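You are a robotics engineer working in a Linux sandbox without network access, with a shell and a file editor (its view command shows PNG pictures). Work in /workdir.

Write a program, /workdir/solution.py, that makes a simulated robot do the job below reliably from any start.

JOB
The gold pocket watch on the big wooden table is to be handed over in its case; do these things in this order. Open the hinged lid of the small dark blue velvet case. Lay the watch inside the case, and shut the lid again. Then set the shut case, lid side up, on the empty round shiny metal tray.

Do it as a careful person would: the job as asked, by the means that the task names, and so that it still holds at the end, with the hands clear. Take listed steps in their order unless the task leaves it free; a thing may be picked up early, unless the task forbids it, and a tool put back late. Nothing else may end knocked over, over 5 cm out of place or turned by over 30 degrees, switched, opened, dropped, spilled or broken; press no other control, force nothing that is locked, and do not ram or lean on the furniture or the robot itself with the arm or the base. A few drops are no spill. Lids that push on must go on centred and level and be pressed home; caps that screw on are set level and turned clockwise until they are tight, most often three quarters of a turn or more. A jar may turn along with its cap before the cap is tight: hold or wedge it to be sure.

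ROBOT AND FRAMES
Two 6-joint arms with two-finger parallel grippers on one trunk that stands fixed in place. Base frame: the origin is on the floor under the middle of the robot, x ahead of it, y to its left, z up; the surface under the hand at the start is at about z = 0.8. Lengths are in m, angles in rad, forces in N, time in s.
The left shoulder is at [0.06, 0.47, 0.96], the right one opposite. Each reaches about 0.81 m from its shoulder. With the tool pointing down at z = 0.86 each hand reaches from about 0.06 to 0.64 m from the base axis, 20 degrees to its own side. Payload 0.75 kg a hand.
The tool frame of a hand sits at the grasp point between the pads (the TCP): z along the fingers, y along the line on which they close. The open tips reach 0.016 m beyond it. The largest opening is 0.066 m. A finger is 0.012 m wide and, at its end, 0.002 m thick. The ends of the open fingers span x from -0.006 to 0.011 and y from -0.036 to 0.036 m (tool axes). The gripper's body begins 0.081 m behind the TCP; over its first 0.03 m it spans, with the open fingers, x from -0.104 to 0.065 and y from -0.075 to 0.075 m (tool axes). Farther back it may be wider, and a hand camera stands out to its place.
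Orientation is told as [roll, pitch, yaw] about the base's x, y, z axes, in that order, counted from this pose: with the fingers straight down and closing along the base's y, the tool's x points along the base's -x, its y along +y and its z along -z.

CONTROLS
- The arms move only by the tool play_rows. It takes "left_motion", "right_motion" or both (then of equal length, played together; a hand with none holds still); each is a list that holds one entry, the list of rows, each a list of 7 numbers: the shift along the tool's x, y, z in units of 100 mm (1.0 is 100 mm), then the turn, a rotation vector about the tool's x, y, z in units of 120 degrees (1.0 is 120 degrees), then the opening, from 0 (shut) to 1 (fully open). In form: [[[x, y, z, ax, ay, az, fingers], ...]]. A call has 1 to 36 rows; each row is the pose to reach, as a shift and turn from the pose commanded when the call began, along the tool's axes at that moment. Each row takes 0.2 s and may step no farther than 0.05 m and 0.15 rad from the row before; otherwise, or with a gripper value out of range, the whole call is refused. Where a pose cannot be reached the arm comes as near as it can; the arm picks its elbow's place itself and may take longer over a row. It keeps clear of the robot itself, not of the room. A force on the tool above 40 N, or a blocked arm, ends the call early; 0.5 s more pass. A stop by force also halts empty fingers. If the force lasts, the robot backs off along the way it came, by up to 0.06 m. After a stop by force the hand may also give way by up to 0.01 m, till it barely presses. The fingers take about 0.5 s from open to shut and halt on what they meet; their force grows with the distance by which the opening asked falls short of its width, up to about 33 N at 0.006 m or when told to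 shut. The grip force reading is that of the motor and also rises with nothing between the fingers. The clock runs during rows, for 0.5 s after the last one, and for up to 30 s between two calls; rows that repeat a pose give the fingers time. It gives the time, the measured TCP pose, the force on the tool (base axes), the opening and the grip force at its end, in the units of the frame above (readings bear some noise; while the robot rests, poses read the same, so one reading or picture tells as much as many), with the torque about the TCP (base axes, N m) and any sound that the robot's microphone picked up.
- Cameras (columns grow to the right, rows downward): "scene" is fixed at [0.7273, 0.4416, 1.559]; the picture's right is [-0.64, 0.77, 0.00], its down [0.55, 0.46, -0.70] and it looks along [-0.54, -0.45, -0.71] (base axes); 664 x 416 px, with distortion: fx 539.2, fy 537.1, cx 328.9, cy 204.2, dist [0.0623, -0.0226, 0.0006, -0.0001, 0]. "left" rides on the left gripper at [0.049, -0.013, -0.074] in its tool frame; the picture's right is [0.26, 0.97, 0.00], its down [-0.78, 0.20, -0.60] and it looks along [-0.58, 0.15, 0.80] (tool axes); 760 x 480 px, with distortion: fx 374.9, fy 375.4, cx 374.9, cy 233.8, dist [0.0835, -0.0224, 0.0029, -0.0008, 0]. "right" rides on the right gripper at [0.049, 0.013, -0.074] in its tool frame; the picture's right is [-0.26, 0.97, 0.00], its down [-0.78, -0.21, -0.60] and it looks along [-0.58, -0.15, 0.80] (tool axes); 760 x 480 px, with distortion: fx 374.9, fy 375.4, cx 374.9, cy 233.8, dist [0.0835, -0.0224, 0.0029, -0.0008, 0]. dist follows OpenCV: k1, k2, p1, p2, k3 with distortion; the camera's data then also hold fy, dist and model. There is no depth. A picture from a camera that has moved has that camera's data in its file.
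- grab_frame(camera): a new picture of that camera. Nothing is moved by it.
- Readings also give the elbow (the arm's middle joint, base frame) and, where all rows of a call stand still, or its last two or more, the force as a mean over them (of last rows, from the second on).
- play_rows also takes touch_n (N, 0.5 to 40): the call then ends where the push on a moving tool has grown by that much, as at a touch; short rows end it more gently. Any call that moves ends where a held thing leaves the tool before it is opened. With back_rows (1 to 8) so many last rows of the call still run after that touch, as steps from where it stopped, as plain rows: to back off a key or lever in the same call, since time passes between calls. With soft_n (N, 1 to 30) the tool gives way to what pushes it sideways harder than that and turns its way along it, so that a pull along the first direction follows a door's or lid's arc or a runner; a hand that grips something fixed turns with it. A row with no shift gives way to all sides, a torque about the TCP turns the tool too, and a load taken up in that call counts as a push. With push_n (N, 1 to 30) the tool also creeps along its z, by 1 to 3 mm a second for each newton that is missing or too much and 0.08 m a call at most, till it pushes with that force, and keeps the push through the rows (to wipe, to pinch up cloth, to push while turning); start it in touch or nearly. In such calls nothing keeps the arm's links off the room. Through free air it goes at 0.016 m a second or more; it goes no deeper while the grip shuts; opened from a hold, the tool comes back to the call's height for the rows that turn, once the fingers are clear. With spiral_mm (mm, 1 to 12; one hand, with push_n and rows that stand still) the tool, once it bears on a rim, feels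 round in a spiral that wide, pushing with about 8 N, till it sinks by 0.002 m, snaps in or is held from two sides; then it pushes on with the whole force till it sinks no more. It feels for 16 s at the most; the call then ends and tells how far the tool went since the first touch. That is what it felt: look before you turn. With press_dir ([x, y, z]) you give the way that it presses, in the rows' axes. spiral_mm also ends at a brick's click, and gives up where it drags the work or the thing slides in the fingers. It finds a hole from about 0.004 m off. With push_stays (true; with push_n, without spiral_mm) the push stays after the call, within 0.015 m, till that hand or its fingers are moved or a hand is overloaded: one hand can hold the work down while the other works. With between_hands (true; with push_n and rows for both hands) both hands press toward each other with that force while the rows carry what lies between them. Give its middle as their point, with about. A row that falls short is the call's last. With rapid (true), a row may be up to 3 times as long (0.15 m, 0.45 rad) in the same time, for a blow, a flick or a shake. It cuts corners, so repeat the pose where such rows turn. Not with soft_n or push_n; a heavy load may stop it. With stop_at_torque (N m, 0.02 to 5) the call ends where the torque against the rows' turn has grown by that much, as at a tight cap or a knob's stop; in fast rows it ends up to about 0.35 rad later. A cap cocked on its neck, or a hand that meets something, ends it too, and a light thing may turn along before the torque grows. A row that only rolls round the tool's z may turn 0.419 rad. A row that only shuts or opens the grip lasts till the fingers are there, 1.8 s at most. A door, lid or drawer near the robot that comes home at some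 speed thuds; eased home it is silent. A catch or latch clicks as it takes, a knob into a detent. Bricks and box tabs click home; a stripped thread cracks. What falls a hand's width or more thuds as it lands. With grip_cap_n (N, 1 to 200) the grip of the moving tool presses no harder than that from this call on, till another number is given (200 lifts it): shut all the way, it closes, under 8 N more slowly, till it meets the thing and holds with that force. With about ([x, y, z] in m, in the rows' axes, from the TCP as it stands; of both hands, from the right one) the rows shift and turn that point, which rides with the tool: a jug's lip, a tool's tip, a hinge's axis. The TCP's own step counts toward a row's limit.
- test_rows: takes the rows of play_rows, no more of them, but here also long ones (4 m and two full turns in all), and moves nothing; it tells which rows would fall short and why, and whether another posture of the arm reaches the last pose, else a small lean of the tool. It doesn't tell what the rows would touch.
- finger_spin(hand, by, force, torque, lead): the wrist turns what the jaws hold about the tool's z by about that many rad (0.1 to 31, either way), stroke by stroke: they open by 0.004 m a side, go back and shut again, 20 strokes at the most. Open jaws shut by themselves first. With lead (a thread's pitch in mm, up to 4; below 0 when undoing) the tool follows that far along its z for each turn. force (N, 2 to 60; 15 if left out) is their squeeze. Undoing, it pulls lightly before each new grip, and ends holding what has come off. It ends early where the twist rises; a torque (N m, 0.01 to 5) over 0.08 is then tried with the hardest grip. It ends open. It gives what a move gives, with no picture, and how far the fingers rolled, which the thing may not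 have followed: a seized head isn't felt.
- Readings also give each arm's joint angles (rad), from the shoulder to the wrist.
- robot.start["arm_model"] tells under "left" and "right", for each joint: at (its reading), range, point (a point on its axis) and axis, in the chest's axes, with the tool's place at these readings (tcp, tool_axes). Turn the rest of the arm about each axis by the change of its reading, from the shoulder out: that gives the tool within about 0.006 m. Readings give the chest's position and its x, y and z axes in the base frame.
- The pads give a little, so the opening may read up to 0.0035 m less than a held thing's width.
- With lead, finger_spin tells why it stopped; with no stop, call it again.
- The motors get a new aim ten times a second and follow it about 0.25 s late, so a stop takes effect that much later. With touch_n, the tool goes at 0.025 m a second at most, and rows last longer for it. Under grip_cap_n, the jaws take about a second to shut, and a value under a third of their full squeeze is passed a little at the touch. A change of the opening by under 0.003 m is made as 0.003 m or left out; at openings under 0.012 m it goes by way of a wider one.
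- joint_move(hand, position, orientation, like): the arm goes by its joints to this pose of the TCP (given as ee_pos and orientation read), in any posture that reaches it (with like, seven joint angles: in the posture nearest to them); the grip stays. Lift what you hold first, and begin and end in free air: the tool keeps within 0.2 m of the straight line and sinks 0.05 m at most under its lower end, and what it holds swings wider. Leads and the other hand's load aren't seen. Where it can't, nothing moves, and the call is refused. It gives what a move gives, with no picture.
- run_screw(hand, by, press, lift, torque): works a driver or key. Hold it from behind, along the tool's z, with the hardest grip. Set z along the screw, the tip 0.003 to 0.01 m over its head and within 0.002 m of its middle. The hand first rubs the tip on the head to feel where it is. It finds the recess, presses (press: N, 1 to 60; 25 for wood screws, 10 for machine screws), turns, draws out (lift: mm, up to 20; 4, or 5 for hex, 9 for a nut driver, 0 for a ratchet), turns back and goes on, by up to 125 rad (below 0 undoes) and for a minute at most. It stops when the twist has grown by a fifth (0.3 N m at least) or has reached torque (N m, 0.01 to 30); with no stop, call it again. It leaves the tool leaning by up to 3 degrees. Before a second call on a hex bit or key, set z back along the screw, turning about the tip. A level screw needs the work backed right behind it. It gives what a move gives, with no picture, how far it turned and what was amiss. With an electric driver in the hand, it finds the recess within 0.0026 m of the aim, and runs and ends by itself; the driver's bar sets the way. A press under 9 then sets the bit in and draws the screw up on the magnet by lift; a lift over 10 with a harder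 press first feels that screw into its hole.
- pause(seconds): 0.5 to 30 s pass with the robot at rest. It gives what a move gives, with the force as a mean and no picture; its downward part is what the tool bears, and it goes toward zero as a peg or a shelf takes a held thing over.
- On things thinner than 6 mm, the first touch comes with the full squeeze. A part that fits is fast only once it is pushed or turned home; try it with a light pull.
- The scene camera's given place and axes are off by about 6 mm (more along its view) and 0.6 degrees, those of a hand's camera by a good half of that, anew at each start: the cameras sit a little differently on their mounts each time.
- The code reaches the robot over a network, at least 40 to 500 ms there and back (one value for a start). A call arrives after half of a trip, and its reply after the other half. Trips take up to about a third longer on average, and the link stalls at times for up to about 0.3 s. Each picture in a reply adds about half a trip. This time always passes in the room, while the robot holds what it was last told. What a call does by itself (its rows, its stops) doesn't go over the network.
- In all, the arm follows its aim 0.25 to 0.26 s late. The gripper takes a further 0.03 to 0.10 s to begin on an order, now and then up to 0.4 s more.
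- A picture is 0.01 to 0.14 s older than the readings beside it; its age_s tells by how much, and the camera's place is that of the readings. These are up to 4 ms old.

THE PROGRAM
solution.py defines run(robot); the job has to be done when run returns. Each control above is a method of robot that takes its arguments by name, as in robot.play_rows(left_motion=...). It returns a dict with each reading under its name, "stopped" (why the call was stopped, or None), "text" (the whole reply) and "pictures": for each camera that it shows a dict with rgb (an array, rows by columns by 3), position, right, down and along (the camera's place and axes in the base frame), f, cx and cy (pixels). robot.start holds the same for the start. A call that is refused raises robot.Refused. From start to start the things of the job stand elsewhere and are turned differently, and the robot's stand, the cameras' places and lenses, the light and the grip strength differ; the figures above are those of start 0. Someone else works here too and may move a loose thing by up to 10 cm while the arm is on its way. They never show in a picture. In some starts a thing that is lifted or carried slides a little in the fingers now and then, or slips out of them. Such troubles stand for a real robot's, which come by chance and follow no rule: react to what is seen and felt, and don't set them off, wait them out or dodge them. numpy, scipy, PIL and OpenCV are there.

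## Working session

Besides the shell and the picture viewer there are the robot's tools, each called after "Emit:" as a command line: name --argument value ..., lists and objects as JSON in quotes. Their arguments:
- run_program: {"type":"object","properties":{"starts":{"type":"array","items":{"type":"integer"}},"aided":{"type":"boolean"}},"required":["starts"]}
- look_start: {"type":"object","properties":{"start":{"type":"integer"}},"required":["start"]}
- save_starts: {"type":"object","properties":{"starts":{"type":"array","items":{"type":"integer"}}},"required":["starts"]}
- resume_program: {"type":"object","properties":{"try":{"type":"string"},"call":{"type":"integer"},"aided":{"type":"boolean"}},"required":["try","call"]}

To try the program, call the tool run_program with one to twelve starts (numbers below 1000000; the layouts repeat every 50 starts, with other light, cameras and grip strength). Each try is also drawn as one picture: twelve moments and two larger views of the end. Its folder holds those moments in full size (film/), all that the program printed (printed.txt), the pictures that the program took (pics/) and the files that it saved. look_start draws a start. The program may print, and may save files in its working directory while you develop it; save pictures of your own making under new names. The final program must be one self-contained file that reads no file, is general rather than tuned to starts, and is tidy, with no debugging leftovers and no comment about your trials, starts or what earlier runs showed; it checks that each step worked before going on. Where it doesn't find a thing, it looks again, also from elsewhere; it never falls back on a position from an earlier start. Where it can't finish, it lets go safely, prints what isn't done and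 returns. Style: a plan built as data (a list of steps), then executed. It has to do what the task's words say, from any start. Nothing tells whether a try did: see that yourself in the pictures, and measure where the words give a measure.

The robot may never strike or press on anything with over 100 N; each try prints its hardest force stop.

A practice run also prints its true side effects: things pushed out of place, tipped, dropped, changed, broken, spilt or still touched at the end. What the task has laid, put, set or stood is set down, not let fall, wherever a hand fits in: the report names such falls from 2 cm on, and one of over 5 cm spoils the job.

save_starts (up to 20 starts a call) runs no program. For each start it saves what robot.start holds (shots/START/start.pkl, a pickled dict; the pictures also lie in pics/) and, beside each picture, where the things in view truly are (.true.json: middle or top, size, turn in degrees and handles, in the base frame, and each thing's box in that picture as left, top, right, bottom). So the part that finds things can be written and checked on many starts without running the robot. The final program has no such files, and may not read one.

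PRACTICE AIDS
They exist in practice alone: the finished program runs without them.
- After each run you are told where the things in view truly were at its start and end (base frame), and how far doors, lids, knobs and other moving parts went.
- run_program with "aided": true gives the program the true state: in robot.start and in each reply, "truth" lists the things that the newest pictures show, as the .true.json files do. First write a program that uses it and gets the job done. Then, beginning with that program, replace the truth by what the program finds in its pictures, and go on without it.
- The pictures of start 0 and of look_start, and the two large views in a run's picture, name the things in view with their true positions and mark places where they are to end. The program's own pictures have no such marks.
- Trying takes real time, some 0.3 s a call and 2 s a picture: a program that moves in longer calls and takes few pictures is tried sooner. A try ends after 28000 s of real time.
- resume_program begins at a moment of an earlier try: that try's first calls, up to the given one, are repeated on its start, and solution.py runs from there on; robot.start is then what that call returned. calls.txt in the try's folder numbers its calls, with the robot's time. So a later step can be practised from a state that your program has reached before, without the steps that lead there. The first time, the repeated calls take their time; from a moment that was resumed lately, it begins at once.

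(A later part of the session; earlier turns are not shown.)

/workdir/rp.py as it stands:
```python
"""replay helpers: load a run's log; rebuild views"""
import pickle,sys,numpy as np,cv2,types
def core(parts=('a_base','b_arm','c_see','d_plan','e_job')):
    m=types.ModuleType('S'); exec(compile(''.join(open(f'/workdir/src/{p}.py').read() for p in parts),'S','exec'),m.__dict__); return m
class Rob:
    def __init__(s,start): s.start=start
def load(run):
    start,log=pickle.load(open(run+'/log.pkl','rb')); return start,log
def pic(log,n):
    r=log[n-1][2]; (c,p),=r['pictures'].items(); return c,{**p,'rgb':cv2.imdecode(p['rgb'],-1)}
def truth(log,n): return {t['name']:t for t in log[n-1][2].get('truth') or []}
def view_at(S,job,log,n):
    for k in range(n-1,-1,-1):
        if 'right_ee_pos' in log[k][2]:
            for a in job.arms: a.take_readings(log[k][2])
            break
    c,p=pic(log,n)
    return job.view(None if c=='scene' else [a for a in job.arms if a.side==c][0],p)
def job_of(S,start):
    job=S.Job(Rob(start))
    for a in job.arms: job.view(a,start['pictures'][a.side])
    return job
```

```bash
cd /workdir; cat src/c_see.py
```

```text
# ---------------------------------------------------------------- pictures

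def camera_pose(picture):
    axes = np.c_[picture["right"], picture["down"], picture["along"]]
    return Pose(picture["position"], Rotation.from_matrix(axes).as_matrix())


def sphere_points(count):
    height = 1 - (2 * np.arange(count) + 1) / count
    angle = 2.39996 * np.arange(count)
    ring = np.sqrt(1 - height ** 2)
    return np.r_[vectors(ring * np.cos(angle), ring * np.sin(angle), height), np.eye(3), -np.eye(3)]


def rounded_box(low, high, radius, count=300):
    ball = sphere_points(count)
    return np.where(ball > 0, np.array(high) - radius, np.array(low) + radius) + radius * ball


def finger_edges(width):
    """Points on the fingers' outline near the tips, with the edges' directions and outsides."""
    samples = []
    for side in (-1, 1):
        for back in np.linspace(0.002, 0.028, 14):
            samples.append([[0.0075 + 0.205 * back, side * (width / 2 + 0.0009 + 0.417 * back), TIP[2] - back],
                            [0.205, side * 0.417, -1], [1, side, 0]])
            samples.append([[-0.0025 - 0.339 * back, side * (width / 2 - 0.0004 + 0.088 * back), TIP[2] - back],
                            [-0.339, side * 0.088, -1], [-1, -0.3 * side, 0]])
        for x in np.linspace(-0.001, 0.006, 8):
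            samples.append([[x, side * (width / 2 - 0.0004), TIP[2]], [1, 0, 0], [0, -side, 1]])
    return np.array(samples, float).transpose(1, 0, 2)


def finger_wedge(width, side, count=8):
    return np.array([[x, side * (width / 2 + y), TIP[2] - back]
                     for back in np.linspace(0, 0.065, count)
                     for x in (0.0075 + 0.205 * back, -0.0025 - 0.339 * back)
                     for y in (-0.0004, 0.0009 + 0.417 * back)])


def finger_bodies(width):
    """Convex parts that cover the fingers, in the tool frame."""
    roots = [np.array([[x, side * (width / 2 + y), TIP[2] - back]
                       for back, x in ((0.047, 0.0), (0.047, 0.018), (0.054, 0.026), (0.07, 0.026), (0.07, 0.0))
                       for y in (0.003, 0.015, 0.027)]) for side in (-1, 1)]
    return [finger_wedge(width, -1), finger_wedge(width, 1)] + roots


def arm_bodies(arm):
    """Convex parts that cover an arm, in the base frame."""
    tool, ball = arm.pose, sphere_points(20)
    shoulder, elbow, wrist = arm.chain(arm.q)[2][[1, 2, 4]]
    palm = rounded_box([-0.11, -0.08, -0.19], [0.075, 0.08, -0.065], 0.02, 20)
    return ([tool.apply(body) for body in finger_bodies(arm.width) + [palm]]
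            + [np.r_[shoulder + 0.08 * ball, elbow + 0.07 * ball], np.r_[elbow + 0.06 * ball, wrist + 0.06 * ball]])


class View:
    """A picture, and where its camera is for given values of its block of the belief."""

    def __init__(self, picture, arm=None):
        self.image = picture["rgb"].astype(np.float32)
        self.size = np.array(self.image.shape[1::-1])
        self.focal = np.array([picture["f"], picture["fy"]])
        self.centre = np.array([picture["cx"], picture["cy"]])
        self.distortion = np.array(picture["dist"], float)
        self.hidden = np.zeros(self.image.shape[:2], np.uint8)
        if arm is None:
            self.block, self.error_map = "scene", np.eye(6)
            self.carrier, self.mount = camera_pose(picture), Pose(np.zeros(3), np.eye(3))
            return
        self.block = arm.side
        self.carrier = camera_pose(picture) @ arm.given_mount.inverse()
        self.error_map = arm.error_map(self.carrier, arm.chain(arm.q)[1])
        if arm.mount is None and arm.width > 0.05:
            arm.mount = find_mount(self, arm)
        self.mount = arm.mount or arm.given_mount
        for body in finger_bodies(arm.width):
            self.hide(self.project(self.mount.local(body)))

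    def hide(self, pixels, margin=4):
        hull = cv2.convexHull(np.clip(pixels, -3000, 3000).astype(np.int32))
        cv2.fillConvexPoly(self.hidden, hull, 1)
        cv2.polylines(self.hidden, [hull], True, 1, 2 * margin + 1)

    def camera(self, belief):
        return self.carrier.nudged(self.error_map @ belief[self.block]) @ self.mount

    def project(self, points):
        """Pixels of points given in the camera's frame."""
        flat = points[..., :2] / np.maximum(points[..., 2:], 0.005)
        x, y = np.moveaxis(np.clip(flat, -1.3, 1.3), -1, 0)
        k1, k2, p1, p2, k3 = self.distortion
        r2 = np.minimum(x * x + y * y, 1.8)
        bent = flat * (1 + r2 * (k1 + r2 * (k2 + r2 * k3)))[..., None]
        bent += vectors(2 * p1 * x * y + p2 * (r2 + 2 * x * x), p1 * (r2 + 2 * y * y) + 2 * p2 * x * y)
        return bent * self.focal + self.centre

    def pixels(self, belief, points):
        """Pixels of points given in the base frame."""
        return self.project(self.camera(belief).local(points))

    def on_plane(self, belief, pixel, height):
        """The point at that height which shows at a pixel."""
        camera = self.camera(belief)
        ray = np.r_[(pixel - self.centre) / self.focal, 1.0]
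        for _ in range(4):
            ray[:2] += (pixel - self.project(ray)) / self.focal
        ray = camera.R @ ray
        return camera.p + ray * (height - camera.p[2]) / min(ray[2], -1e-3)

    def shows(self, pixels):
        inside = np.all((pixels > 3) & (pixels < self.size - 4), axis=-1)
        nearest = np.clip(np.round(pixels), 0, self.size - 1).astype(int)
        return inside & (self.hidden[nearest[..., 1], nearest[..., 0]] == 0)

    def colours(self, pixels):
        grid = np.array(pixels, np.float32, ndmin=3)
        found = cv2.remap(self.image, grid, None, cv2.INTER_LINEAR, borderMode=cv2.BORDER_REPLICATE)
        return found if pixels.ndim == 3 else found[0]

    def from_above(self, belief, height, cell):
        """A grid over the table at that height: its points, their colours and which of them show."""
        points = table_grid(cell) + height * UP
        pixels = self.pixels(belief, points)
        return points, self.colours(pixels), self.shows(pixels)

    def profiles(self, pixels, normals, reach):
        """Colours across edges, every half of a normal's length, smoothed along the edges."""
        offsets = np.arange(-reach, reach + 0.1, 0.5)
        across = pixels[:, None] + offsets[None, :, None] * normals[:, None]
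        along = (normals[:, ::-1] * [-1, 1])[:, None]
        return offsets, np.mean([self.colours(across + k * along) for k in (-1.5, -0.5, 0.5, 1.5)], axis=0)


GRID_CORNER = np.array([0.05, -0.65])


def table_grid(cell):
    return vectors(np.arange(GRID_CORNER[0], 0.8, cell)[:, None], np.arange(GRID_CORNER[1], 0.65, cell), TABLE)


def blueness(colours):
    """Over 0.15 on the velvet, and below nought on wood, metal and gold."""
    return np.log((colours[..., 2] + 4) / (colours[..., 1] + 4))


def redness(colours):
    """About 0.5 on the wood, less where it shines, and less again on anything grey."""
    return np.log((colours[..., 0] + 4) / (colours[..., 1] + 4))


def peak_offsets(offsets, slope, score):
    """The middle of the slope's peak nearest to the best score, for each profile."""
    near = np.abs(offsets - offsets[score.argmax(axis=1)][:, None]) <= 1.6
    weight = slope * near
    return (weight * offsets).sum(axis=1) / (weight.sum(axis=1) + 1e-9)


def find_mount(view, arm):
    """Where the hand's camera truly sits, from the open fingers in its picture, or None."""
    points, directions, outsides = finger_edges(arm.width)
    stiffness = 1 / np.array([0.003] * 3 + [0.0035] * 3) ** 2
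    twist = np.zeros(6)

    def pixels_of(places, change=0.0):
        return view.project(arm.given_mount.nudged(twist + change).local(places))

    for reach in (28, 20, 14, 9, 6, 4, 3, 3):
        pixels = pixels_of(points)
        normals = (pixels_of(points + 1e-4 * directions) - pixels)[:, ::-1] * [-1, 1]
        normals /= norm(normals, axis=1)[:, None]
        normals *= np.sign(dot(pixels_of(points + 1e-4 * outsides) - pixels, normals))[:, None]
        offsets, colours = view.profiles(pixels, normals, reach)
        slope = np.maximum(colours[:, 2:, 0] - colours[:, :-2, 0], 0)
        miss = peak_offsets(offsets[1:-1], slope, slope)
        weight = (slope.max(axis=1) > 8) / (1 + (4 * miss / reach) ** 2)
        rates = np.array([dot(pixels_of(points, step) - pixels, normals) / 1e-6 for step in 1e-6 * np.eye(6)]).T
        twist = twist + np.linalg.solve(rates.T @ (rates * weight[:, None]) + np.diag(stiffness),
                                        rates.T @ (weight * miss) - stiffness * twist)
    good = (np.abs(miss) < 0.7) & (weight > 0)
    if good.mean() > 0.85 and good[np.abs(points[:, 2] - TIP[2]) < 1e-6].mean() > 0.75:
        return arm.given_mount.nudged(twist)
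    return None


# ---------------------------------------------------------------- how the things look

def hull_samples(points, pixels, spacing=4):
    """Points along the outline of a convex body, the outward normals there, and the outline."""
    order = cv2.convexHull(pixels.astype(np.float32), returnPoints=False).ravel()
    corners, places = pixels[np.r_[order, order[0]]], points[np.r_[order, order[0]]]
    sides = np.diff(corners, axis=0)
    along = np.r_[0, np.cumsum(norm(sides, axis=1))]
    count = int(np.clip(along[-1] / spacing, 24, 200))
    marks = (np.arange(count) + 0.5) * along[-1] / count
    side = np.searchsorted(along, marks) - 1
    normals = sides[side, ::-1] * [1, -1] / norm(sides[side], axis=1)[:, None]
    normals *= np.sign(dot(corners[side] - corners.mean(axis=0), normals))[:, None]
    samples = np.array([np.interp(marks, along, coordinate) for coordinate in places.T]).T
    return samples, normals, corners.astype(np.float32)


def depth_inside(outline, pixels):
    return np.array([cv2.pointPolygonTest(outline, (float(u), float(v)), True) for u, v in pixels])


def ring_mean(layer, shown, inner, outer):
    """The mean of what shows of a layer between two radii (in cells) round each cell.

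    Of a layer of vectors, it is the mean of their outward parts. Where little shows it is nan.
    """
    span = np.arange(-int(outer), int(outer) + 1)
    offsets = vectors(span[:, None], span)
    distance = norm(offsets, axis=-1)
    ring = (distance >= inner) & (distance < outer)

    def summed(values, kernel):
        return cv2.filter2D((values * shown).astype(np.float32), -1, kernel / ring.sum(),
                            borderType=cv2.BORDER_CONSTANT)

    if layer.ndim == 2:
        total = summed(layer, ring)
    else:
        total = sum(summed(layer[..., k], ring * offsets[..., k] / np.maximum(distance, 1)) for k in range(2))
    cover = summed(1.0, ring)
    return total / np.where(cover > 0.45, cover, np.nan)


def best_points(points, score, least):
    """The few points on the table with the highest scores."""
    score = np.where(points[..., 0] > 0.19, np.nan_to_num(score), 0.0)
    found, least = [], max(least, 0.75 * score.max())
    while score.max() > least and len(found) < 3:
        found.append(points[np.unravel_index(score.argmax(), score.shape)])
        score[norm(points - found[-1], axis=-1) < 0.06] = 0.0
    return found


class CaseModel:
    """The outline of the blue base and lid against whatever is behind them."""

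    name = "case"
    coarseness = 0.0
    BASE = rounded_box([*-CASE_HALF, 0], [*CASE_HALF, BASE_HEIGHT], 0.0016)
    LID = rounded_box([*-CASE_HALF, BASE_HEIGHT], [*CASE_HALF, LID_TOP], 0.0054)
    TAB_BOX = rounded_box(TAB - TAB_HALF, TAB + TAB_HALF, 0.0005, 8)
    PARTS = [np.c_[part, np.full(len(part), on_lid)] for part, on_lid in ((BASE, 0), (LID, 1), (TAB_BOX, 1))]

    @staticmethod
    def place(values, points):
        """Points come as x, y, z and a flag for those on the lid."""
        lifted = lid_frame(values[6]).apply(points[:, :3])
        return thing_pose(values).apply(np.where(points[:, 3:] > 0, lifted, points[:, :3]))

    def bodies(self, values):
        return [self.place(values, part) for part in self.PARTS]

    def samples(self, values, project):
        base, lid, tab = [hull_samples(part, project(self.place(values, part))) for part in self.PARTS]
        points, normals = [], []
        for own, other in ((base, lid), (lid, base)):
            pixels = project(self.place(values, own[0]))
            free = np.max([depth_inside(other[2], pixels), depth_inside(other[2], pixels + 4 * own[1]),
                           depth_inside(tab[2], pixels) + 3], axis=0) < 0
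            points.append(own[0][free])
            normals.append(own[1][free])
        return np.concatenate(points), np.concatenate(normals)

    @staticmethod
    def edges(inner, outer, before, after):
        """The slope and the plausibility of an edge, from the colours far and near to either side."""
        warmth = np.array([1.0, 0.0, -0.6])
        blue, beyond = blueness(inner), blueness(outer)
        distinct = (blue - beyond > 0.15) | (outer.min(axis=-1) > inner.max(axis=-1) + 60)
        plausible = (blue > 0.05) & (beyond < 0.06) & distinct & ((outer - inner) @ warmth > 5)
        return (after - before) @ warmth, plausible

    @staticmethod
    def needed_share(view, belief):
        return 0.7

    def silhouette(self, view, belief, values):
        mask = np.zeros_like(view.hidden)
        for body in self.bodies(values)[:2]:
            pixels = np.clip(view.pixels(belief, body[::4]), -3000, 3000)
            cv2.fillConvexPoly(mask, cv2.convexHull(np.round(pixels).astype(np.int32)), 1)
        return mask & (1 - view.hidden)

    def guesses(self, view, belief):
        """The poses whose silhouettes best cover the largest dark blue patches."""
        smooth = cv2.GaussianBlur(view.image, (0, 0), 1.0)
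        blue = (blueness(smooth) > 0.08) & (redness(smooth) > -0.2)
        blue = cv2.morphologyEx(blue.astype(np.uint8), cv2.MORPH_CLOSE, np.ones((7, 7))) & (1 - view.hidden)
        count, labels, sizes, middles = cv2.connectedComponentsWithStats(blue)
        level = TABLE + LID_TOP / 2
        patches = [(label, view.on_plane(belief, middles[label], level))
                   for label in 1 + np.argsort(-sizes[1:, 4]) if sizes[label, 4] > 150]
        patches = [(label, middle) for label, middle in patches if 0.15 < middle[0] < 0.75 and abs(middle[1]) < 0.6]
        lids = [belief.lid] + [lid for lid in (0.0, LID_OPEN) if abs(lid - belief.lid) > 0.2]
        rated = []
        for label, middle in patches[:3]:
            patch = (labels == label).astype(np.uint8)
            for lid in lids:
                for yaw in np.radians(np.arange(0, 180 if abs(lid) < 0.1 else 360, 15)):
                    values = np.array([*middle[:2], TABLE, 0.0, 0.0, yaw, lid])
                    moments = cv2.moments(self.silhouette(view, belief, values))
                    pixel = np.array([moments["m10"], moments["m01"]]) / max(moments["m00"], 1)
                    values[:2] += np.clip(middle - view.on_plane(belief, pixel, level), -0.08, 0.08)[:2]
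                    mask = self.silhouette(view, belief, values)
                    overlap = np.count_nonzero(mask & patch) / np.count_nonzero(mask | patch)
                    rated.append((overlap, values[:6] if lid == belief.lid else values))
        return [values for overlap, values in sorted(rated, key=lambda pair: -pair[0])[:3] if overlap > 0.45]

    def facing(self, view, belief):
        """The yaw, where the picture tells which side the tab is on; else None."""
        values = belief["case"]
        if values[6] > 0.3:
            return values[5]
        case = thing_pose(values)
        eye = case.local(view.camera(belief).p)
        if abs(eye[0]) < TAB[0] + 0.15 * norm(eye):
            return None
        side = np.sign(eye[0])
        spots = TAB + [[ahead, aside, 0.0] for ahead in (-0.001, 0.001, 0.003) for aside in (-0.005, 0.0, 0.005)]
        pixels = view.pixels(belief, case.apply(spots * [side, 1, 1]))
        corners = view.pixels(belief, np.concatenate(self.bodies(values)[:2]))
        telling = view.shows(pixels) & (depth_inside(cv2.convexHull(corners.astype(np.float32)), pixels) > 2)
        golden = (blueness(view.colours(pixels)) < -0.05)[telling]
        if len(golden) < 3 or 0.1 < golden.mean() < 0.4:
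            return None
        return values[5] + (0.0 if (side > 0) == (golden.mean() >= 0.4) else np.pi)


class RoundModel:
    """A thing that is known by one circle."""

    CIRCLE = BODY = None

    @staticmethod
    def place(values, points):
        return thing_pose(values).apply(points)

    def bodies(self, values):
        return [self.place(values, self.BODY)]

    def samples(self, values, project):
        return hull_samples(self.CIRCLE, project(self.place(values, self.CIRCLE)))[:2]

    def facing(self, view, belief):
        return None


class WatchModel(RoundModel):
    """The rim of the white dial."""

    name = "watch"
    coarseness = 0.0
    CIRCLE = circle(DIAL_RADIUS, WATCH_HEIGHT, 96)
    BODY = np.r_[circle(DIAL_RADIUS, 0.0), circle(WATCH_RADIUS, WATCH_HEIGHT / 2), circle(DIAL_RADIUS, WATCH_HEIGHT)]
    RING = BOW + circle(BOW_RADIUS, 0.0, 12)

    def bodies(self, values):
        return [self.place(values, self.BODY), self.place(values, self.RING)]

    @staticmethod
    def edges(inner, outer, before, after):
        plausible = (inner[..., 2] > np.maximum(0.48 * inner[..., 0], 28)) & (outer[..., 2] < 0.8 * inner[..., 2])
        return before[..., 2] - after[..., 2], plausible

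    def needed_share(self, view, belief):
        """Less of the rim is asked for where the hands and the bow show."""
        return 0.85 if self.facing(view, belief) is None else 0.6

    @staticmethod
    def guesses(view, belief):
        cell = 0.0015
        points, colours, shown = view.from_above(belief, WATCH_HEIGHT, cell)
        white = colours.min(axis=-1) / 255
        score = ring_mean(white, shown, 0, 0.017 / cell) - ring_mean(white, shown, 0.023 / cell, 0.028 / cell)
        return [np.array([x, y, TABLE, 0.0, 0.0, belief["watch"][5]]) for x, y, _ in best_points(points, score, 0.25)]

    def facing(self, view, belief):
        """The yaw, from the bow and from the long hand that points at it; None where unclear."""
        values = belief["watch"]
        angles = np.radians(np.arange(0, 360, 2))

        def around(points):
            """The colours at these points with the watch turned to each angle, and which of them show."""
            turned = placed(vectors(0.0, 0.0, 0.0, angles[:, None]), np.c_[points, np.zeros((len(points), 2))])
            pixels = view.pixels(belief, self.place(values, turned[..., :3]))
            return np.log(view.colours(pixels) + 10), view.shows(pixels)

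        def standing_out(evidence):
            evidence = cv2.GaussianBlur(np.tile(evidence, 3)[None], (0, 0), 0.8)[0, len(angles):-len(angles)]
            evidence = evidence - np.median(evidence)
            return evidence / (1.5 * np.median(np.abs(evidence)) + 0.1 * np.abs(evidence).max() + 1e-3)

        hand, shown = around(vectors(np.linspace(0.005, 0.0135, 12), 0.0, WATCH_HEIGHT))
        shade = hand.sum(axis=-1)
        dark = ((np.roll(shade, 9, axis=0) + np.roll(shade, -9, axis=0)) / 2 - shade)
        dark *= shown & np.roll(shown, 9, axis=0) & np.roll(shown, -9, axis=0)
        hands = dark[:, 6:].mean(axis=1) + 0.5 * (dark[:, :6].mean(axis=1) + np.roll(dark[:, :6].mean(axis=1), 57))
        outer_half = circle(1.0, 0.0, 16)[np.r_[0:6, 11:16]]
        (hole, _), (ring, shown), (beyond, _) = [around(BOW + radius * outer_half) for radius in (0.003, 0.0064, 0.0098)]
        ridge = np.maximum(np.minimum(ring - hole, ring - beyond), np.minimum(hole - ring, beyond - ring))
        score = standing_out(hands) + 0.6 * standing_out((ridge.max(axis=-1) * shown).mean(axis=1))
        best = score.argmax()
        rival = score[np.abs(wrap(angles - angles[best])) > 0.4].max()
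        return values[5] + angles[best] if score[best] > max(4.5, 1.5 * rival) else None


class TrayModel(RoundModel):
    """The grey rim against the wood."""

    name = "tray"
    coarseness = 0.0035
    CIRCLE = np.r_[circle(TRAY_RADIUS - 0.001, TRAY_RIM, 96), circle(TRAY_RADIUS - 0.005, 0.003, 96)]
    BODY = np.r_[circle(TRAY_RADIUS, 0.0), circle(TRAY_RADIUS, TRAY_RIM)]

    @staticmethod
    def edges(inner, outer, before, after):
        rise = redness(outer) - redness(inner)
        plausible = (rise > 0.06) & (redness(inner) < 0.45) & (blueness(inner) < 0.1) & (blueness(outer) < -0.05)
        return 30 * (redness(after) - redness(before) + 0.3 * rise), plausible

    @staticmethod
    def needed_share(view, belief):
        return 0.62

    @staticmethod
    def guesses(view, belief):
        """Circles of the tray's size round which it gets redder, and within which it is grey."""
        cell = 0.003
        points, colours, shown = view.from_above(belief, TRAY_RIM, cell)
        slope = vectors(*np.gradient(cv2.GaussianBlur(redness(colours), (0, 0), 1.8)))
        slope /= norm(slope, axis=-1)[..., None] + 0.008
        coloured = (blueness(colours) < -0.7) | (redness(colours) < -0.12) | (redness(colours) > 0.44)
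        unlike = 1.5 * coloured + 0.3 * (colours.min(axis=-1) > 170)
        score = (ring_mean(slope, shown, 0.090 / cell, 0.100 / cell) - ring_mean(unlike, shown, 0, 0.085 / cell))
        return [np.array([x, y, TABLE, 0.0, 0.0, 0.0]) for x, y, _ in best_points(points, score, 0.3)]


MODELS = {model.name: model for model in (CaseModel(), WatchModel(), TrayModel())}


class Fit:
    """The belief as it would be after fitting a model to a view, and how well that fits.

    seen is the share of the outline that should show, share how much of that was found, and
    strain how far the belief had to give, in standard deviations.
    """

    def __init__(self, belief, view, model, leeway, start=None):
        own, thing = belief.index[view.block], belief.index[model.name]
        self.belief = (start or belief).copy()
        self.share = self.seen = self.strain = 0.0
        information = np.linalg.inv(belief.cov)
        scale = view.focal[0] / norm(self.belief[model.name][:3] - view.camera(self.belief).p)
        grain = max(1.0, model.coarseness * scale)
        reaches = [int(r) for r in min(leeway * scale / grain, 70) * 0.7 ** np.arange(12) if r > 4] + [4, 3, 3]
        for reach in reaches:
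            state = np.r_[view.error_map @ self.belief[view.block], self.belief[model.name]]

            def pixels_of(points, change=0.0):
                moved = state + change
                camera = view.carrier.nudged(moved[:6]) @ view.mount
                return view.project(camera.local(model.place(moved[6:], points)))

            points, normals = model.samples(state[6:], lambda places: view.pixels(self.belief, places))
            pixels = pixels_of(points)
            shown = view.shows(pixels)
            if shown.sum() < 10:
                return
            points, normals, pixels = points[shown], normals[shown], pixels[shown]
            offsets, colours = view.profiles(pixels, grain * normals, reach + 3)
            slope, plausible = model.edges(colours[:, :-12], colours[:, 12:], colours[:, 5:-7], colours[:, 7:-5])
            score = slope * plausible
            miss = peak_offsets(offsets[6:-6], np.maximum(slope, 0), score)
            found = (score.max(axis=1) > 1.5) & view.shows(pixels + grain * miss[:, None] * normals)
            rates = np.array([dot(pixels_of(points, step) - pixels, normals) / (1e-6 * grain)
                              for step in 1e-6 * np.eye(len(state))]).T
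            design = np.zeros((len(points), len(belief.mean)))
            design[:, own], design[:, thing] = rates[:, :6] @ view.error_map, rates[:, 6:]
            weight = found / (1 + (4 * miss / reach) ** 2) * 6 / reach ** 2 / (1 + 3000 * model.coarseness)
            self.belief.cov = np.linalg.inv(information + design.T @ (design * weight[:, None]))
            self.belief.mean = self.belief.mean + self.belief.cov @ (
                design.T @ (weight * miss) - information @ (self.belief.mean - belief.mean))
        self.belief.cov = (self.belief.cov + self.belief.cov.T) / 2
        change = self.belief.mean - belief.mean
        self.pixels, self.good = pixels, found & (np.abs(miss) < 1.2)
        self.share, self.seen = self.good.mean(), shown.mean()
        self.strain = np.sqrt(change @ information @ change)

    @property
    def rating(self):
        """The share that was found, less so where the belief is strained; nought where little shows."""
        return (self.share - 0.15 * max(self.strain - 3.5, 0.0)) * (self.seen > 0.18)
```

```bash
cd /workdir; cat src/d_plan.py src/z_dev.py; cat reg.py audit.py
```

```text
# ---------------------------------------------------------------- how the things are taken

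def case_grips():
    """Across the base, beside the tab, with the hand upright or leaning away from the tab."""
    grips = []
    for end in (-1, 1):
        for away in np.radians([0, 12, 24, 36]):
            for camera_side, flare in ((1, 0.33), (-1, 0.2)):
                if camera_side > 0 or away < 0.45:
                    aside = 0.017 + 0.02 * np.tan(max(flare - away, 0.0))
                    grips.append([0.0, end * aside, 0.005 + 0.005 * np.sin(away),
                                  end * camera_side * np.pi / 2, camera_side * away])
    return np.array(grips)


def watch_grips():
    """Over the middle, with the pads reaching under the widest part and clear of the bow."""
    grips = []
    for heading in np.radians([0, 27, 53, 127, 153, 180, -153, -127, -53, -27]):
        for lean in np.radians([8, 18, 28]):
            height = 0.001 + 0.005 * np.sin(lean)
            behind = (WATCH_HEIGHT / 2 - height) * np.tan(lean)
            grips.append([-behind * np.cos(heading), -behind * np.sin(heading), height, heading, lean])
    return np.array(grips)


Load = namedtuple("Load", "name width opening force grips stages")
CASE = Load("case", 2 * CASE_HALF[0], FULL_OPENING, 28, case_grips(), (0.07, 0.04))
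WATCH = Load("watch", 2 * WATCH_RADIUS, 0.06, 20, watch_grips(), (0.055, 0.02))
RADII = {"case": 0.054, "watch": 0.032, "tray": TRAY_RADIUS}

CRUISE = TABLE + 0.12       # of the empty fingertips
CARRY = TABLE + 0.034       # of the underside of a load
TAB_OPENING = 0.034
TAB_LEAN = np.radians(28)
LID_STROKE = np.radians(56)


def tab_pinch(lowest):
    """The tool's pose on the tab, in the shut lid's frame, for a stroke that goes down to that angle."""
    lean = TAB_LEAN + max(lowest, 0.0)
    return stance_pose([CASE_HALF[0] + 0.002 + 0.005 * abs(np.cos(lean)), 0.0,
                        TAB[2] - 0.003 * np.cos(lean), 0.0, lean])


LID_STANCES = np.array([stance_of(lid_frame(lowest + swing) @ tab_pinch(lowest).backed(distance))
                        for lowest in (0.0, LID_OPEN / 2) for swing in (0.0, LID_OPEN / 2) for distance in (0.0, 0.03)])
LAYING_STANCES = np.array([[0.0, 0.0, CARRY - TABLE, heading, 0.14] for heading in (-0.15, 0.15)])


def hand_points(opening):
    """Points on the fingers and under the gripper's body, in the tool frame."""
    body = vectors(np.linspace(-0.104, 0.065, 8)[:, None], np.linspace(-0.075, 0.075, 7), -0.081).reshape(-1, 3)
    return np.r_[finger_wedge(opening, -1, 5), finger_wedge(opening, 1, 5), body, [[0.055, 0.0, -0.068]]]


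# ---------------------------------------------------------------- the table top

def disc(radius):
    return cv2.getStructuringElement(cv2.MORPH_ELLIPSE, (2 * round(radius / Table.CELL) + 1,) * 2)


class Table:
    """Which parts of the table are bare, and how high the things on the others stand."""

    CELL = 0.0025

    def __init__(self, belief, found):
        self.belief, self.found = belief, found
        self.points = table_grid(self.CELL)
        self.bare = np.zeros(self.points.shape[:2], bool)
        self.clutter = np.zeros(self.bare.shape, np.float32)
        self.edge = 0.0

    def cells(self, points):
        cells = np.round((points[..., :2] - GRID_CORNER) / self.CELL).astype(int)
        cells = np.clip(cells, 0, np.array(self.bare.shape) - 1)
        return cells[..., 0], cells[..., 1]

    def survey(self, view):
        """What a thing of the job hides counts as bare; what has never shown, as cluttered."""
        _, colours, in_view = view.from_above(self.belief, 0.0, self.CELL)
        for name in self.found:
            for body in MODELS[name].bodies(self.belief[name]):
                view.hide(view.pixels(self.belief, body), 9)
        shown = view.shows(view.pixels(self.belief, self.points))
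        colours = cv2.GaussianBlur(colours, (0, 0), 1.0)
        wooden = (redness(colours) > 0.2) & (redness(colours) + 0.6 * blueness(colours) > 0.07) & (blueness(colours) < 0)
        wooden &= colours[..., 0] > 0.5 * np.median(colours[..., 0][wooden & in_view].tolist() or [0])
        self.bare = np.where(shown, wooden, self.bare | in_view)

        solid = cv2.morphologyEx(self.bare.astype(np.uint8), cv2.MORPH_OPEN, disc(0.02))
        middle = solid[:, np.abs(self.points[0, :, 1]) < 0.3]
        self.edge = self.points[int(np.median(middle.argmax(axis=0))), 0, 0]
        covered = (~self.bare & (self.points[..., 0] > self.edge + 0.02)).astype(np.uint8)
        covered = cv2.morphologyEx(cv2.morphologyEx(covered, cv2.MORPH_OPEN, disc(0.003)), cv2.MORPH_CLOSE, disc(0.015))
        large = cv2.morphologyEx(covered, cv2.MORPH_OPEN, disc(0.045))
        crowded = cv2.morphologyEx(large, cv2.MORPH_CLOSE, disc(0.08))
        self.clutter = np.maximum(0.04 * covered, 0.09 * crowded).astype(np.float32)

    def heights(self, without):
        heights = self.clutter.copy()

        def paint(onto, body):
            corners = cv2.convexHull(np.int32(vectors(*self.cells(body)[::-1])))
            return cv2.fillConvexPoly(onto, corners, float(body[:, 2].max() - TABLE + 0.003))

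        for name in self.found - set(without):
            for number, body in enumerate(MODELS[name].bodies(self.belief[name])):
                layer = paint(np.zeros_like(heights), body)
                if (name, number) == ("case", 0):
                    inside = CASE_HALF - CASE_WALL
                    paint(layer, self.belief.pose(name).apply(rounded_box([*-inside, 0], [*inside, 0.003], 0.001, 8)))
                heights = np.maximum(heights, layer)
        return heights

    def clash(self, stances, points, *without):
        """A cost for how deep the tool's points dip into the things on the table, or come near them."""
        heights = self.heights(without)
        spots = np.float32((points - TIP) @ np.swapaxes(stance_axes(stances), -1, -2) + stances[..., None, :3])
        cells = self.cells(spots)
        return sum(weight * np.maximum(TABLE + cv2.dilate(heights, disc(margin))[cells] - spots[..., 2], 0).max(axis=-1)
                   for margin, weight in ((0.003, 400), (0.015, 60)))

    def free_places(self, name):
        """Places where a thing may be put down, with a cost for nearness to others and to the edge."""
        free = (self.heights([name]) == 0) & (self.points[..., 0] > self.edge + 0.005)
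        room = self.CELL * cv2.distanceTransform(free.astype(np.uint8), cv2.DIST_L2, 3) - RADII[name]
        spots = vectors(np.arange(0.26, 0.53, 0.02)[:, None], np.arange(-0.34, 0.35, 0.02), TABLE).reshape(-1, 3)
        spots = spots[room[self.cells(spots)] > 0.006]
        yaws = np.radians(np.arange(0, 360, 20))
        places = np.c_[np.repeat(spots, len(yaws), axis=0), np.tile(yaws, len(spots))]
        return places, 2 * np.maximum(1 - room[self.cells(places)] / 0.05, 0) ** 2


# ---------------------------------------------------------------- choosing hands, grips, places and ways

Move = namedtuple("Move", "cost arm grip place final")


class Planner:
    """A goal is a function of an arm and grips that gives places, and a cost for each place and grip."""

    RELAY = 3.0

    def __init__(self, belief, arms, table):
        self.belief, self.arms, self.table = belief, arms, table

    def holding_costs(self, arm, load, places, grips, *without):
        stances = placed(places[:, None], grips)
        costs = np.maximum(arm.strain(stances), arm.strain(backed(stances, 0.045))) + 0.5 * grips[:, 4] ** 2
        within = np.isfinite(costs)
        costs[within] += self.table.clash(stances[within], hand_points(load.opening), load.name, *without)
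        return costs

    def working_costs(self, arm, places, stances):
        """The cost of taking all these stances at a case at each of these places."""
        stances = placed(places[:, None], stances)
        costs = 1.5 * arm.strain(stances).max(axis=1)
        within = np.isfinite(costs)
        costs[within] += self.table.clash(stances[within], hand_points(TAB_OPENING), "case").max(axis=1)
        return costs

    def bench_costs(self, places):
        """How bad these places of the case are for working its lid and laying the watch in."""
        costs = np.min([self.working_costs(arm, places, np.r_[LID_STANCES, LAYING_STANCES]) for arm in self.arms], axis=0)
        lids = placed(places, np.array([-0.045, 0.0, 0.0, 0.0, 0.0]))
        return costs + 12 * np.maximum(1 - norm(lids[:, :2] - self.belief["watch"][:2], axis=1) / 0.07, 0)

    def to_bench(self, arm, grips):
        places, crowding = self.table.free_places("case")
        return places, self.holding_costs(arm, CASE, places, grips) + (crowding + self.bench_costs(places))[:, None]

    def to_tray(self, arm, grips):
        shifts = np.repeat(np.r_[np.zeros((1, 3)), circle(0.012, 0.0, 8)], 24, axis=0)
        places = np.c_[self.belief["tray"][:3] + TRAY_FLOOR * UP + shifts, np.resize(np.radians(np.arange(0, 360, 15)), len(shifts))]
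        return places, self.holding_costs(arm, CASE, places, grips, "tray") + 60 * norm(shifts, axis=1)[:, None]

    def into_case(self, arm, grips):
        """The bow and the fingers both need the room at the ends; the hand has to clear the lid."""
        skews = np.radians(np.arange(-30, 31, 3))
        bows = np.r_[skews + np.pi / 2, skews - np.pi / 2]
        inside = vectors(0.0, -0.002 * np.sign(bows), CASE_FLOOR, bows, 0.0)
        places = placed(self.belief.place("case"), inside)[:, :4]
        twist = np.abs(wrap(bows[:, None] + grips[:, 3]))
        awkward = 6 * twist ** 2 + 8 * np.maximum(0.5 * twist - grips[:, 4], 0)
        costs = self.holding_costs(arm, WATCH, places, grips, "case") + np.where((twist < 0.42) & (grips[:, 4] > 0.03), awkward, np.inf)
        return places, costs + arm.strain(raised(placed(places[:, None], grips), 0.03))

    def by_relay(self, load, goal):
        """The goal of putting a thing down where the next grip takes it to the true goal."""
        places, crowding = self.table.free_places(load.name)
        onward = np.full(len(places), np.inf)
        for arm in self.arms:
            ends = goal(arm, load.grips)[1].min(axis=0, initial=np.inf)
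            able = np.isfinite(ends)
            costs = self.holding_costs(arm, load, places, load.grips[able]) + ends[able]
            onward = np.minimum(onward, costs.min(axis=1, initial=np.inf))
        extra = (crowding + np.minimum(onward, 50) + self.RELAY)[:, None]
        return lambda arm, grips: (places, self.holding_costs(arm, load, places, grips) + extra)

    def best_move(self, load, goal, starts, relay=True):
        """The cheapest move to a goal, or on the way to it. A start is an arm, grips and their costs."""
        source = self.belief.place(load.name)

        def best_for(aim):
            moves = [Move(np.inf, None, None, None, False)]
            for arm, grips, start_costs in starts:
                able = np.isfinite(start_costs)
                places, costs = aim(arm, grips[able])
                way = 3 * norm(places[:, :2] - source[:2], axis=1) + 0.15 * np.abs(wrap(places[:, 3] - source[3]))
                costs = costs + start_costs[able] + way[:, None]
                if costs.size:
                    place, grip = np.unravel_index(costs.argmin(), costs.shape)
                    moves.append(Move(costs[place, grip], arm, grips[able][grip], places[place], aim is goal))
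            return min(moves, key=lambda move: move.cost)

        move = best_for(goal)
        if relay and move.cost > self.RELAY:
            move = min(move, best_for(self.by_relay(load, goal)), key=lambda move: move.cost)
        return move

    def route(self, arm, start, end, points, name):
        """Stances along a low way between two stances, round what stands on the table if need be."""
        vias = vectors(np.arange(0.22, 0.56, 0.04)[:, None], np.arange(-0.4, 0.41, 0.04)).reshape(-1, 2)
        detours = norm(vias - start[:2], axis=1) + norm(vias - end[:2], axis=1) - norm(end[:2] - start[:2])
        vias = np.r_[[(start[:2] + end[:2]) / 2], vias[detours < 0.22]]
        swing = wrap(end[3] - start[3])
        corners, extras = [], []
        for lift in (0.0, 0.03, 0.075):
            for spin in (swing, swing - np.copysign(2 * np.pi, swing)):
                for early in (0.1, 0.5, 0.9):
                    last = np.r_[end[:3], start[3] + spin, end[4]]
                    between = raised(start + early * (last - start), lift)
                    corners += [[raised(start, lift), np.r_[via, between[2:]], raised(last, lift)] for via in vias]
                    extras += [100 * lift + 0.2 * abs(spin) + 0.1 * abs(early - 0.5)] * len(vias)
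        corners, share = np.array(corners), np.linspace(0, 1, 13)[:, None]
        paths = np.concatenate([corners[:, [k]] + share[k:] * (corners[:, [k + 1]] - corners[:, [k]]) for k in (0, 1)], axis=1)
        steps = norm(np.diff(paths[..., :4] * [1, 1, 1, 0.05], axis=1), axis=-1)
        over_edge = np.maximum(self.table.edge + 0.05 - paths[..., 0], 0).mean(axis=1)
        costs = extras + 4 * steps.sum(axis=1) + arm.strain(paths).mean(axis=1) + 100 * over_edge
        costs[np.abs(np.diff(arm.postures(paths)[..., 5], axis=1)).max(axis=1) > 2] = np.inf
        within = np.isfinite(costs)
        if not within.any():
            raise Setback(f"the {arm.side} arm has no way to carry the {name}")
        costs[within] += (self.table.clash(paths[within, 1:], points, name) * steps[within]).sum(axis=1) / 0.03
        return np.r_[[start], paths[costs.argmin()], [end]]




# ---- DEV
import pickle as _pk, time as _tm, traceback as _tb
np.set_printoptions(precision=1,suppress=True,linewidth=200)
_T=open('trace.txt','w')
def say(*a): print(*a,file=_T,flush=True)
def TR(r,n):
    for t in r.get('truth') or []:
        if t['name']==n: return t
class Spy:
    def __init__(s,robot):
        s.r=robot; s.start=robot.start; s.Refused=robot.Refused; s.log=[]; s.last=robot.start; s.n=0; s.truth=robot.start; s.known={t['name']+str(i):t for i,t in enumerate(s.start.get('truth') or [])}; s.priors=[]; s.near=(1,'')
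    def __getattr__(s,name):
        def f(**k):
            r=getattr(s.r,name)(**k); s.n+=1
            if 't' in r: s.last=r
            s.truth=r
            for t in r.get('truth') or []: s.known[t['name']+str(np.round(t.get('centre',[0]),2))]=t
            q={a:b for a,b in r.items() if a not in('text','pictures')}
            if r.get('pictures'):
                q['pictures']={c:{**p,'rgb':cv2.imencode('.png',p['rgb'])[1]} for c,p in r['pictures'].items()}
            s.log.append((name,k,q))
            snd=[l for l in r['text'].split('\n') if 'sound' in l or 'heard' in l]
            if r.get('stopped') or snd: say('  !!',s.n,r.get('stopped'),snd)
            return r
        return f
    def save(s): _pk.dump((s.start,s.log),open('log.pkl','wb')); _pk.dump(s.priors,open('priors.pkl','wb'))
NAMES={'case':('velvet jewel case',-90),'watch':('pocket watch',90),'tray':('tarnished salver',0)}
def mm(v): return '['+' '.join(f'{1000*x:.1f}' for x in v)+']'
def dg(v): return '['+' '.join(f'{np.degrees(x):.1f}' for x in np.atleast_1d(v))+']'
def vs(job,name):
    v=job.belief[name]; s=f'{name} {mm(v[:3])} tilt{dg(v[3:5])} yaw{dg(wrap(v[5]))}'+(f' lid{dg(v[6])}' if name=='case' else '')
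    t=TR(job.robot.truth,NAMES[name][0])
    if t:
        c=job.belief.pose(name).apply([0,0,{'case':.011,'watch':.006,'tray':.008}[name]])
        s+=f" ERR{mm(c-t['centre'])}"+(f" {dg(wrap(v[5]-np.radians(t['yaw']+NAMES[name][1])))}" if name!='tray' else '')+f" ttilt {t['tilt']}"
        l=TR(job.robot.truth,'jewel case lid')
        if name=='case' and l: s+=f" tlid {l['now']}"
    return s
def draw(view,fit,tag):
    im=cv2.cvtColor(view.image.astype('u1'),cv2.COLOR_RGB2BGR)
    if fit is not None and hasattr(fit,'pixels'):
        for p,g in zip(fit.pixels,fit.good): cv2.circle(im,tuple(np.int32(p*16)),14,(0,255,0) if g else (0,0,255),-1,cv2.LINE_AA,4)
    cs,_=cv2.findContours(view.hidden,cv2.RETR_LIST,cv2.CHAIN_APPROX_SIMPLE);cv2.drawContours(im,cs,-1,(255,128,0),1)
    cv2.imwrite(f'd{tag}.jpg',im)
_fits=[];_depth=[0]
_fi=Fit.__init__
def _fit(s,*a,**k): _fi(s,*a,**k); _fits.append(s)
Fit.__init__=_fit
def _head(job): return f"{job.robot.n:3d} {job.robot.last['t']:5.0f} "+' '*_depth[0]
def _fs(): return ' '.join(f'{f.share:.2f}/{f.seen:.2f}/{f.strain:.1f}' for f in _fits[:5])
def _wrap(name):
    old=getattr(Job,name)
    def new(job,*a,**k):
        if name in('look','check_hold'):
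            _fits.clear(); r='X'; view=a[1] if name=='look' else None
            nm=a[0] if name=='look' else job.held.load.name
            job.robot.priors.append((job.robot.n,name,nm,job.belief.mean.copy(),job.belief.cov.copy(),set(job.found),job.held and (job.held.load.name,job.held.arm.side,job.held.grasp.p,job.held.grasp.R,job.held.width),[x.mount and (x.mount.p,x.mount.R) for x in job.arms]))
            try:
                r=old(job,*a,**k); return r
            finally:
                view=view or job._view
                ex=''
                if name=='check_hold' and job.held: g=job.held.grasp.inverse(); st=stance_of(g); ex=f' grip{mm(st[:3])}{dg(st[3:])} w{1000*job.held.arm.width:.1f}'
                say(_head(job)+f"{name[:5]} {view.block} {r if name=='look' else ''} {_fs()} {vs(job,nm)}{ex}")
                draw(view,max(_fits,key=lambda f:f.share) if _fits else None,f'{job.robot.n:03d}_{view.block}_{nm}')
        if name=='view':
            job._view=old(job,*a,**k); return job._view
        if name=='choose_move':
            t=_tm.time(); m=old(job,*a,**k)
            say(_head(job)+f"move {a[0].name} cost {m.cost:.1f} "+(f"{m.arm.side} grip{mm(m.grip[:3])}{dg(m.grip[3:])} to{mm(m.place[:3])}{dg(m.place[3])} final {m.final}" if m.arm else '')+f' ({_tm.time()-t:.1f}s)')
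            return m
        say(_head(job)+name+' '+' '.join(x.side if isinstance(x,Arm) else x if isinstance(x,str) else x.name if isinstance(x,Load) else '' for x in a))
        _depth[0]+=1
        try: return old(job,*a,**k)
        finally: _depth[0]-=1
    setattr(Job,name,new)
for _n in 'view look check_hold choose_move find close_in pick lift carry set_down let_go swing_lid find_tab recover hover put_aside look_into_case'.split(): _wrap(_n)
_run0=Arm.run
def _arun(arm,postures,speed,free=True):
    P=np.concatenate([arm.pose_at(q).apply(hand_points(arm.width)) for q in postures]); near=(1,'')
    for t in arm.robot.known.values():
        if 'foot_top_z' in t and t['name'] not in [x[0] for x in NAMES.values()] and t['size'][0]<1.3*t['size'][1]:
            d=np.hypot(np.maximum(norm(P[:,:2]-t['centre'][:2],axis=1)-t['size'][0]/2,0),np.maximum(P[:,2]-t['foot_top_z'][1],0)).min()
            near=min(near,(round(float(d),3),t['name']))
    if near[0]<0.015: say('  !! near',arm.robot.n+1,near)
    arm.robot.near=min(arm.robot.near,near)
    try: _run0(arm,postures,speed,free)
    finally:
        r=arm.robot; g=arm.pose_at(postures[-1]); e=g.inverse()@arm.pose; st=arm.stance
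        say(f"{r.n:3d} {r.last['t']:5.0f} "+' '*_depth[0]+f"> {arm.side} {mm(st[:3])}{dg(st[3:])} miss{mm(arm.pose.p-g.p)} q{mm(arm.q-postures[-1])} F{np.array(r.last[arm.side+'_contact_force'])}")
Arm.run=_arun
_grip0=Arm.grip
def _agrip(arm,*a,**k):
    _grip0(arm,*a,**k); r=arm.robot
    say(f"{r.n:3d} {r.last['t']:5.0f} "+' '*_depth[0]+f"grip {a} -> {1000*arm.width:.1f} f {r.last[arm.side+'_finger_force']}")
Arm.grip=_agrip
_print=print
def print(*a,**k):
    _print(*a,**k)
    if 'file' not in k: _print('##',*a,file=_T,flush=True)
_main=run
def run(robot):
    spy=Spy(robot); t=_tm.time()
    try: _main(spy)
    except Exception: print(_tb.format_exc()[-900:])
    finally: spy.save()
    print(f"calls {spy.n} t {spy.last['t']:.0f} real {_tm.time()-t:.0f} near {spy.near}")
"""reg.py GLOB : re-run the logged looks with the present code; print what differs from truth"""
from rp import *
import glob,time
S=core(); NAMES={'case':('velvet jewel case',-90,.011),'watch':('pocket watch',90,.006),'tray':('tarnished salver',0,.008)}
tot=0;t0=time.time()
for run in sorted(glob.glob('runs/'+sys.argv[1])):
    start,log=load(run); job=job_of(S,start); out=[]; shares=[]
    for n,kind,nm,mean,cov,found,held,mounts in pickle.load(open(run+'/priors.pkl','rb')):
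        if 'pictures' not in log[n-1][2]: continue
        for a,m in zip(job.arms,mounts): a.mount=m and S.Pose(*m)
        job.belief.mean=mean.copy(); v=view_at(S,job,log,n); job.belief.mean,job.belief.cov=mean.copy(),cov.copy()
        job.found.clear(); job.found|=found
        job.held=held and S.Hold({'case':S.CASE,'watch':S.WATCH}[held[0]],[a for a in job.arms if a.side==held[1]][0],S.Pose(held[2],held[3]),held[4])
        job.faced={'case','watch'}; tot+=1
        if kind=='look': r=job.look(nm,v)
        else:
            job.view=lambda *a:v
            try: job.check_hold(); r=True
            except S.Setback as e: r=False
            del job.view
        T=truth(log,n); t=T.get(NAMES[nm][0]); tag=f'{n}{v.block[0]}{nm[0]}'
        if r is False: out.append(tag+':GONE')
        elif r and t:
            P=job.belief.pose(nm); e=np.linalg.norm(P.apply([0,0,NAMES[nm][2]])-t['centre'])*1e3
            y=abs(np.degrees(S.wrap(job.belief[nm][5]-np.radians(t['yaw']+NAMES[nm][1])))) if nm in job.faced else 0
            ti=abs(np.degrees(P.tilt)-t['tilt']); l=abs(np.degrees(job.belief.lid)-T['jewel case lid']['now']) if nm=='case' and 'jewel case lid' in T else 0
            if e>(30 if v.block=='scene' else 15) or y>6 or ti>3 or l>3: out.append(f'{tag}:e{e:.0f} y{y:.0f} t{ti:.0f} l{l:.0f}')
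            elif nm in found and nm!='tray' and job.belief.cov[job.belief.index[nm][0],0]==0 and 0: out.append(tag+':anew')
    print(run[5:],'; '.join(out),flush=True)
print(tot,time.time()-t0)
"""audit.py RUNPREFIX: anomalies per try"""
import sys,re,glob,numpy as np
for run in sorted(glob.glob(f'runs/{sys.argv[1]}_start*'),key=lambda s:int(s.split('start')[1])):
    L=open(run+'/trace.txt').read().split('\n'); out=[]; ctx=''; n=0; F=0; picks=''; low=[];tilts=[]
    for l in L:
        m=re.match(r' *(\d+) +(\d+) ( *)(.*)',l)
        if not m:
            if l.startswith('##') and 'Done' not in l and 'calls' not in l: out.append(f'{n}:{l[3:].split(": ",1)[-1][:45]}')
            if '!!' in l and ('near' in l or ctx!='swing_lid'): out.append(f'{n}:'+l.strip()[3:].split(' ',1)[1][:30])
            continue
        n=int(m[1]); t=m[4]; w=t.split()
        if w[0] in('swing_lid','pick','lift','carry','set_down','let_go','recover'): ctx=w[0]
        if w[0]=='pick': picks+=w[1][0]+w[2][0].upper()+' '
        if w[0]=='>':
            f=np.linalg.norm(np.array(re.search(r'F\[(.*?)\]',t)[1].split(),float)); F=max(F,f)
        if w[0] in('look','check'):
            sh=[float(x) for x in re.findall(r'(\d\.\d\d)/\d\.\d\d/',t)]; nm=re.search(r'(case|watch|tray) \[',t)[1]
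            if w[2]=='False' or (w[2] not in('None',) and sh and max(sh)<.75 and nm!='tray'): low.append(f"{n}{w[1][0]}{nm[0]}{'F' if w[2]=='False' else ''}{max(sh or [0]):.2f}".replace('0.','.'))
            k=re.search(r'ttilt (\d+)',t)
            if k and int(k[1])>=4: tilts.append(f'{n}{nm[0]}{k[1]}')
            e=re.search(r'ERR\[(.*?)\]( \[(.*?)\])?',t)
            if e and w[1]!='scene' and w[2]!='None' and w[2]!='False' and (np.linalg.norm(np.array(e[1].split(),float))>14 or abs(float(e[3] or 0))>8): out.append(f'{n}:{nm} ERR{e[1]} {e[3]}')
    print(run[5:].replace('start',''),picks,f'F{F:.0f}','|','; '.join(out),'| low',' '.join(low),'| tilt',' '.join(tilts))
```

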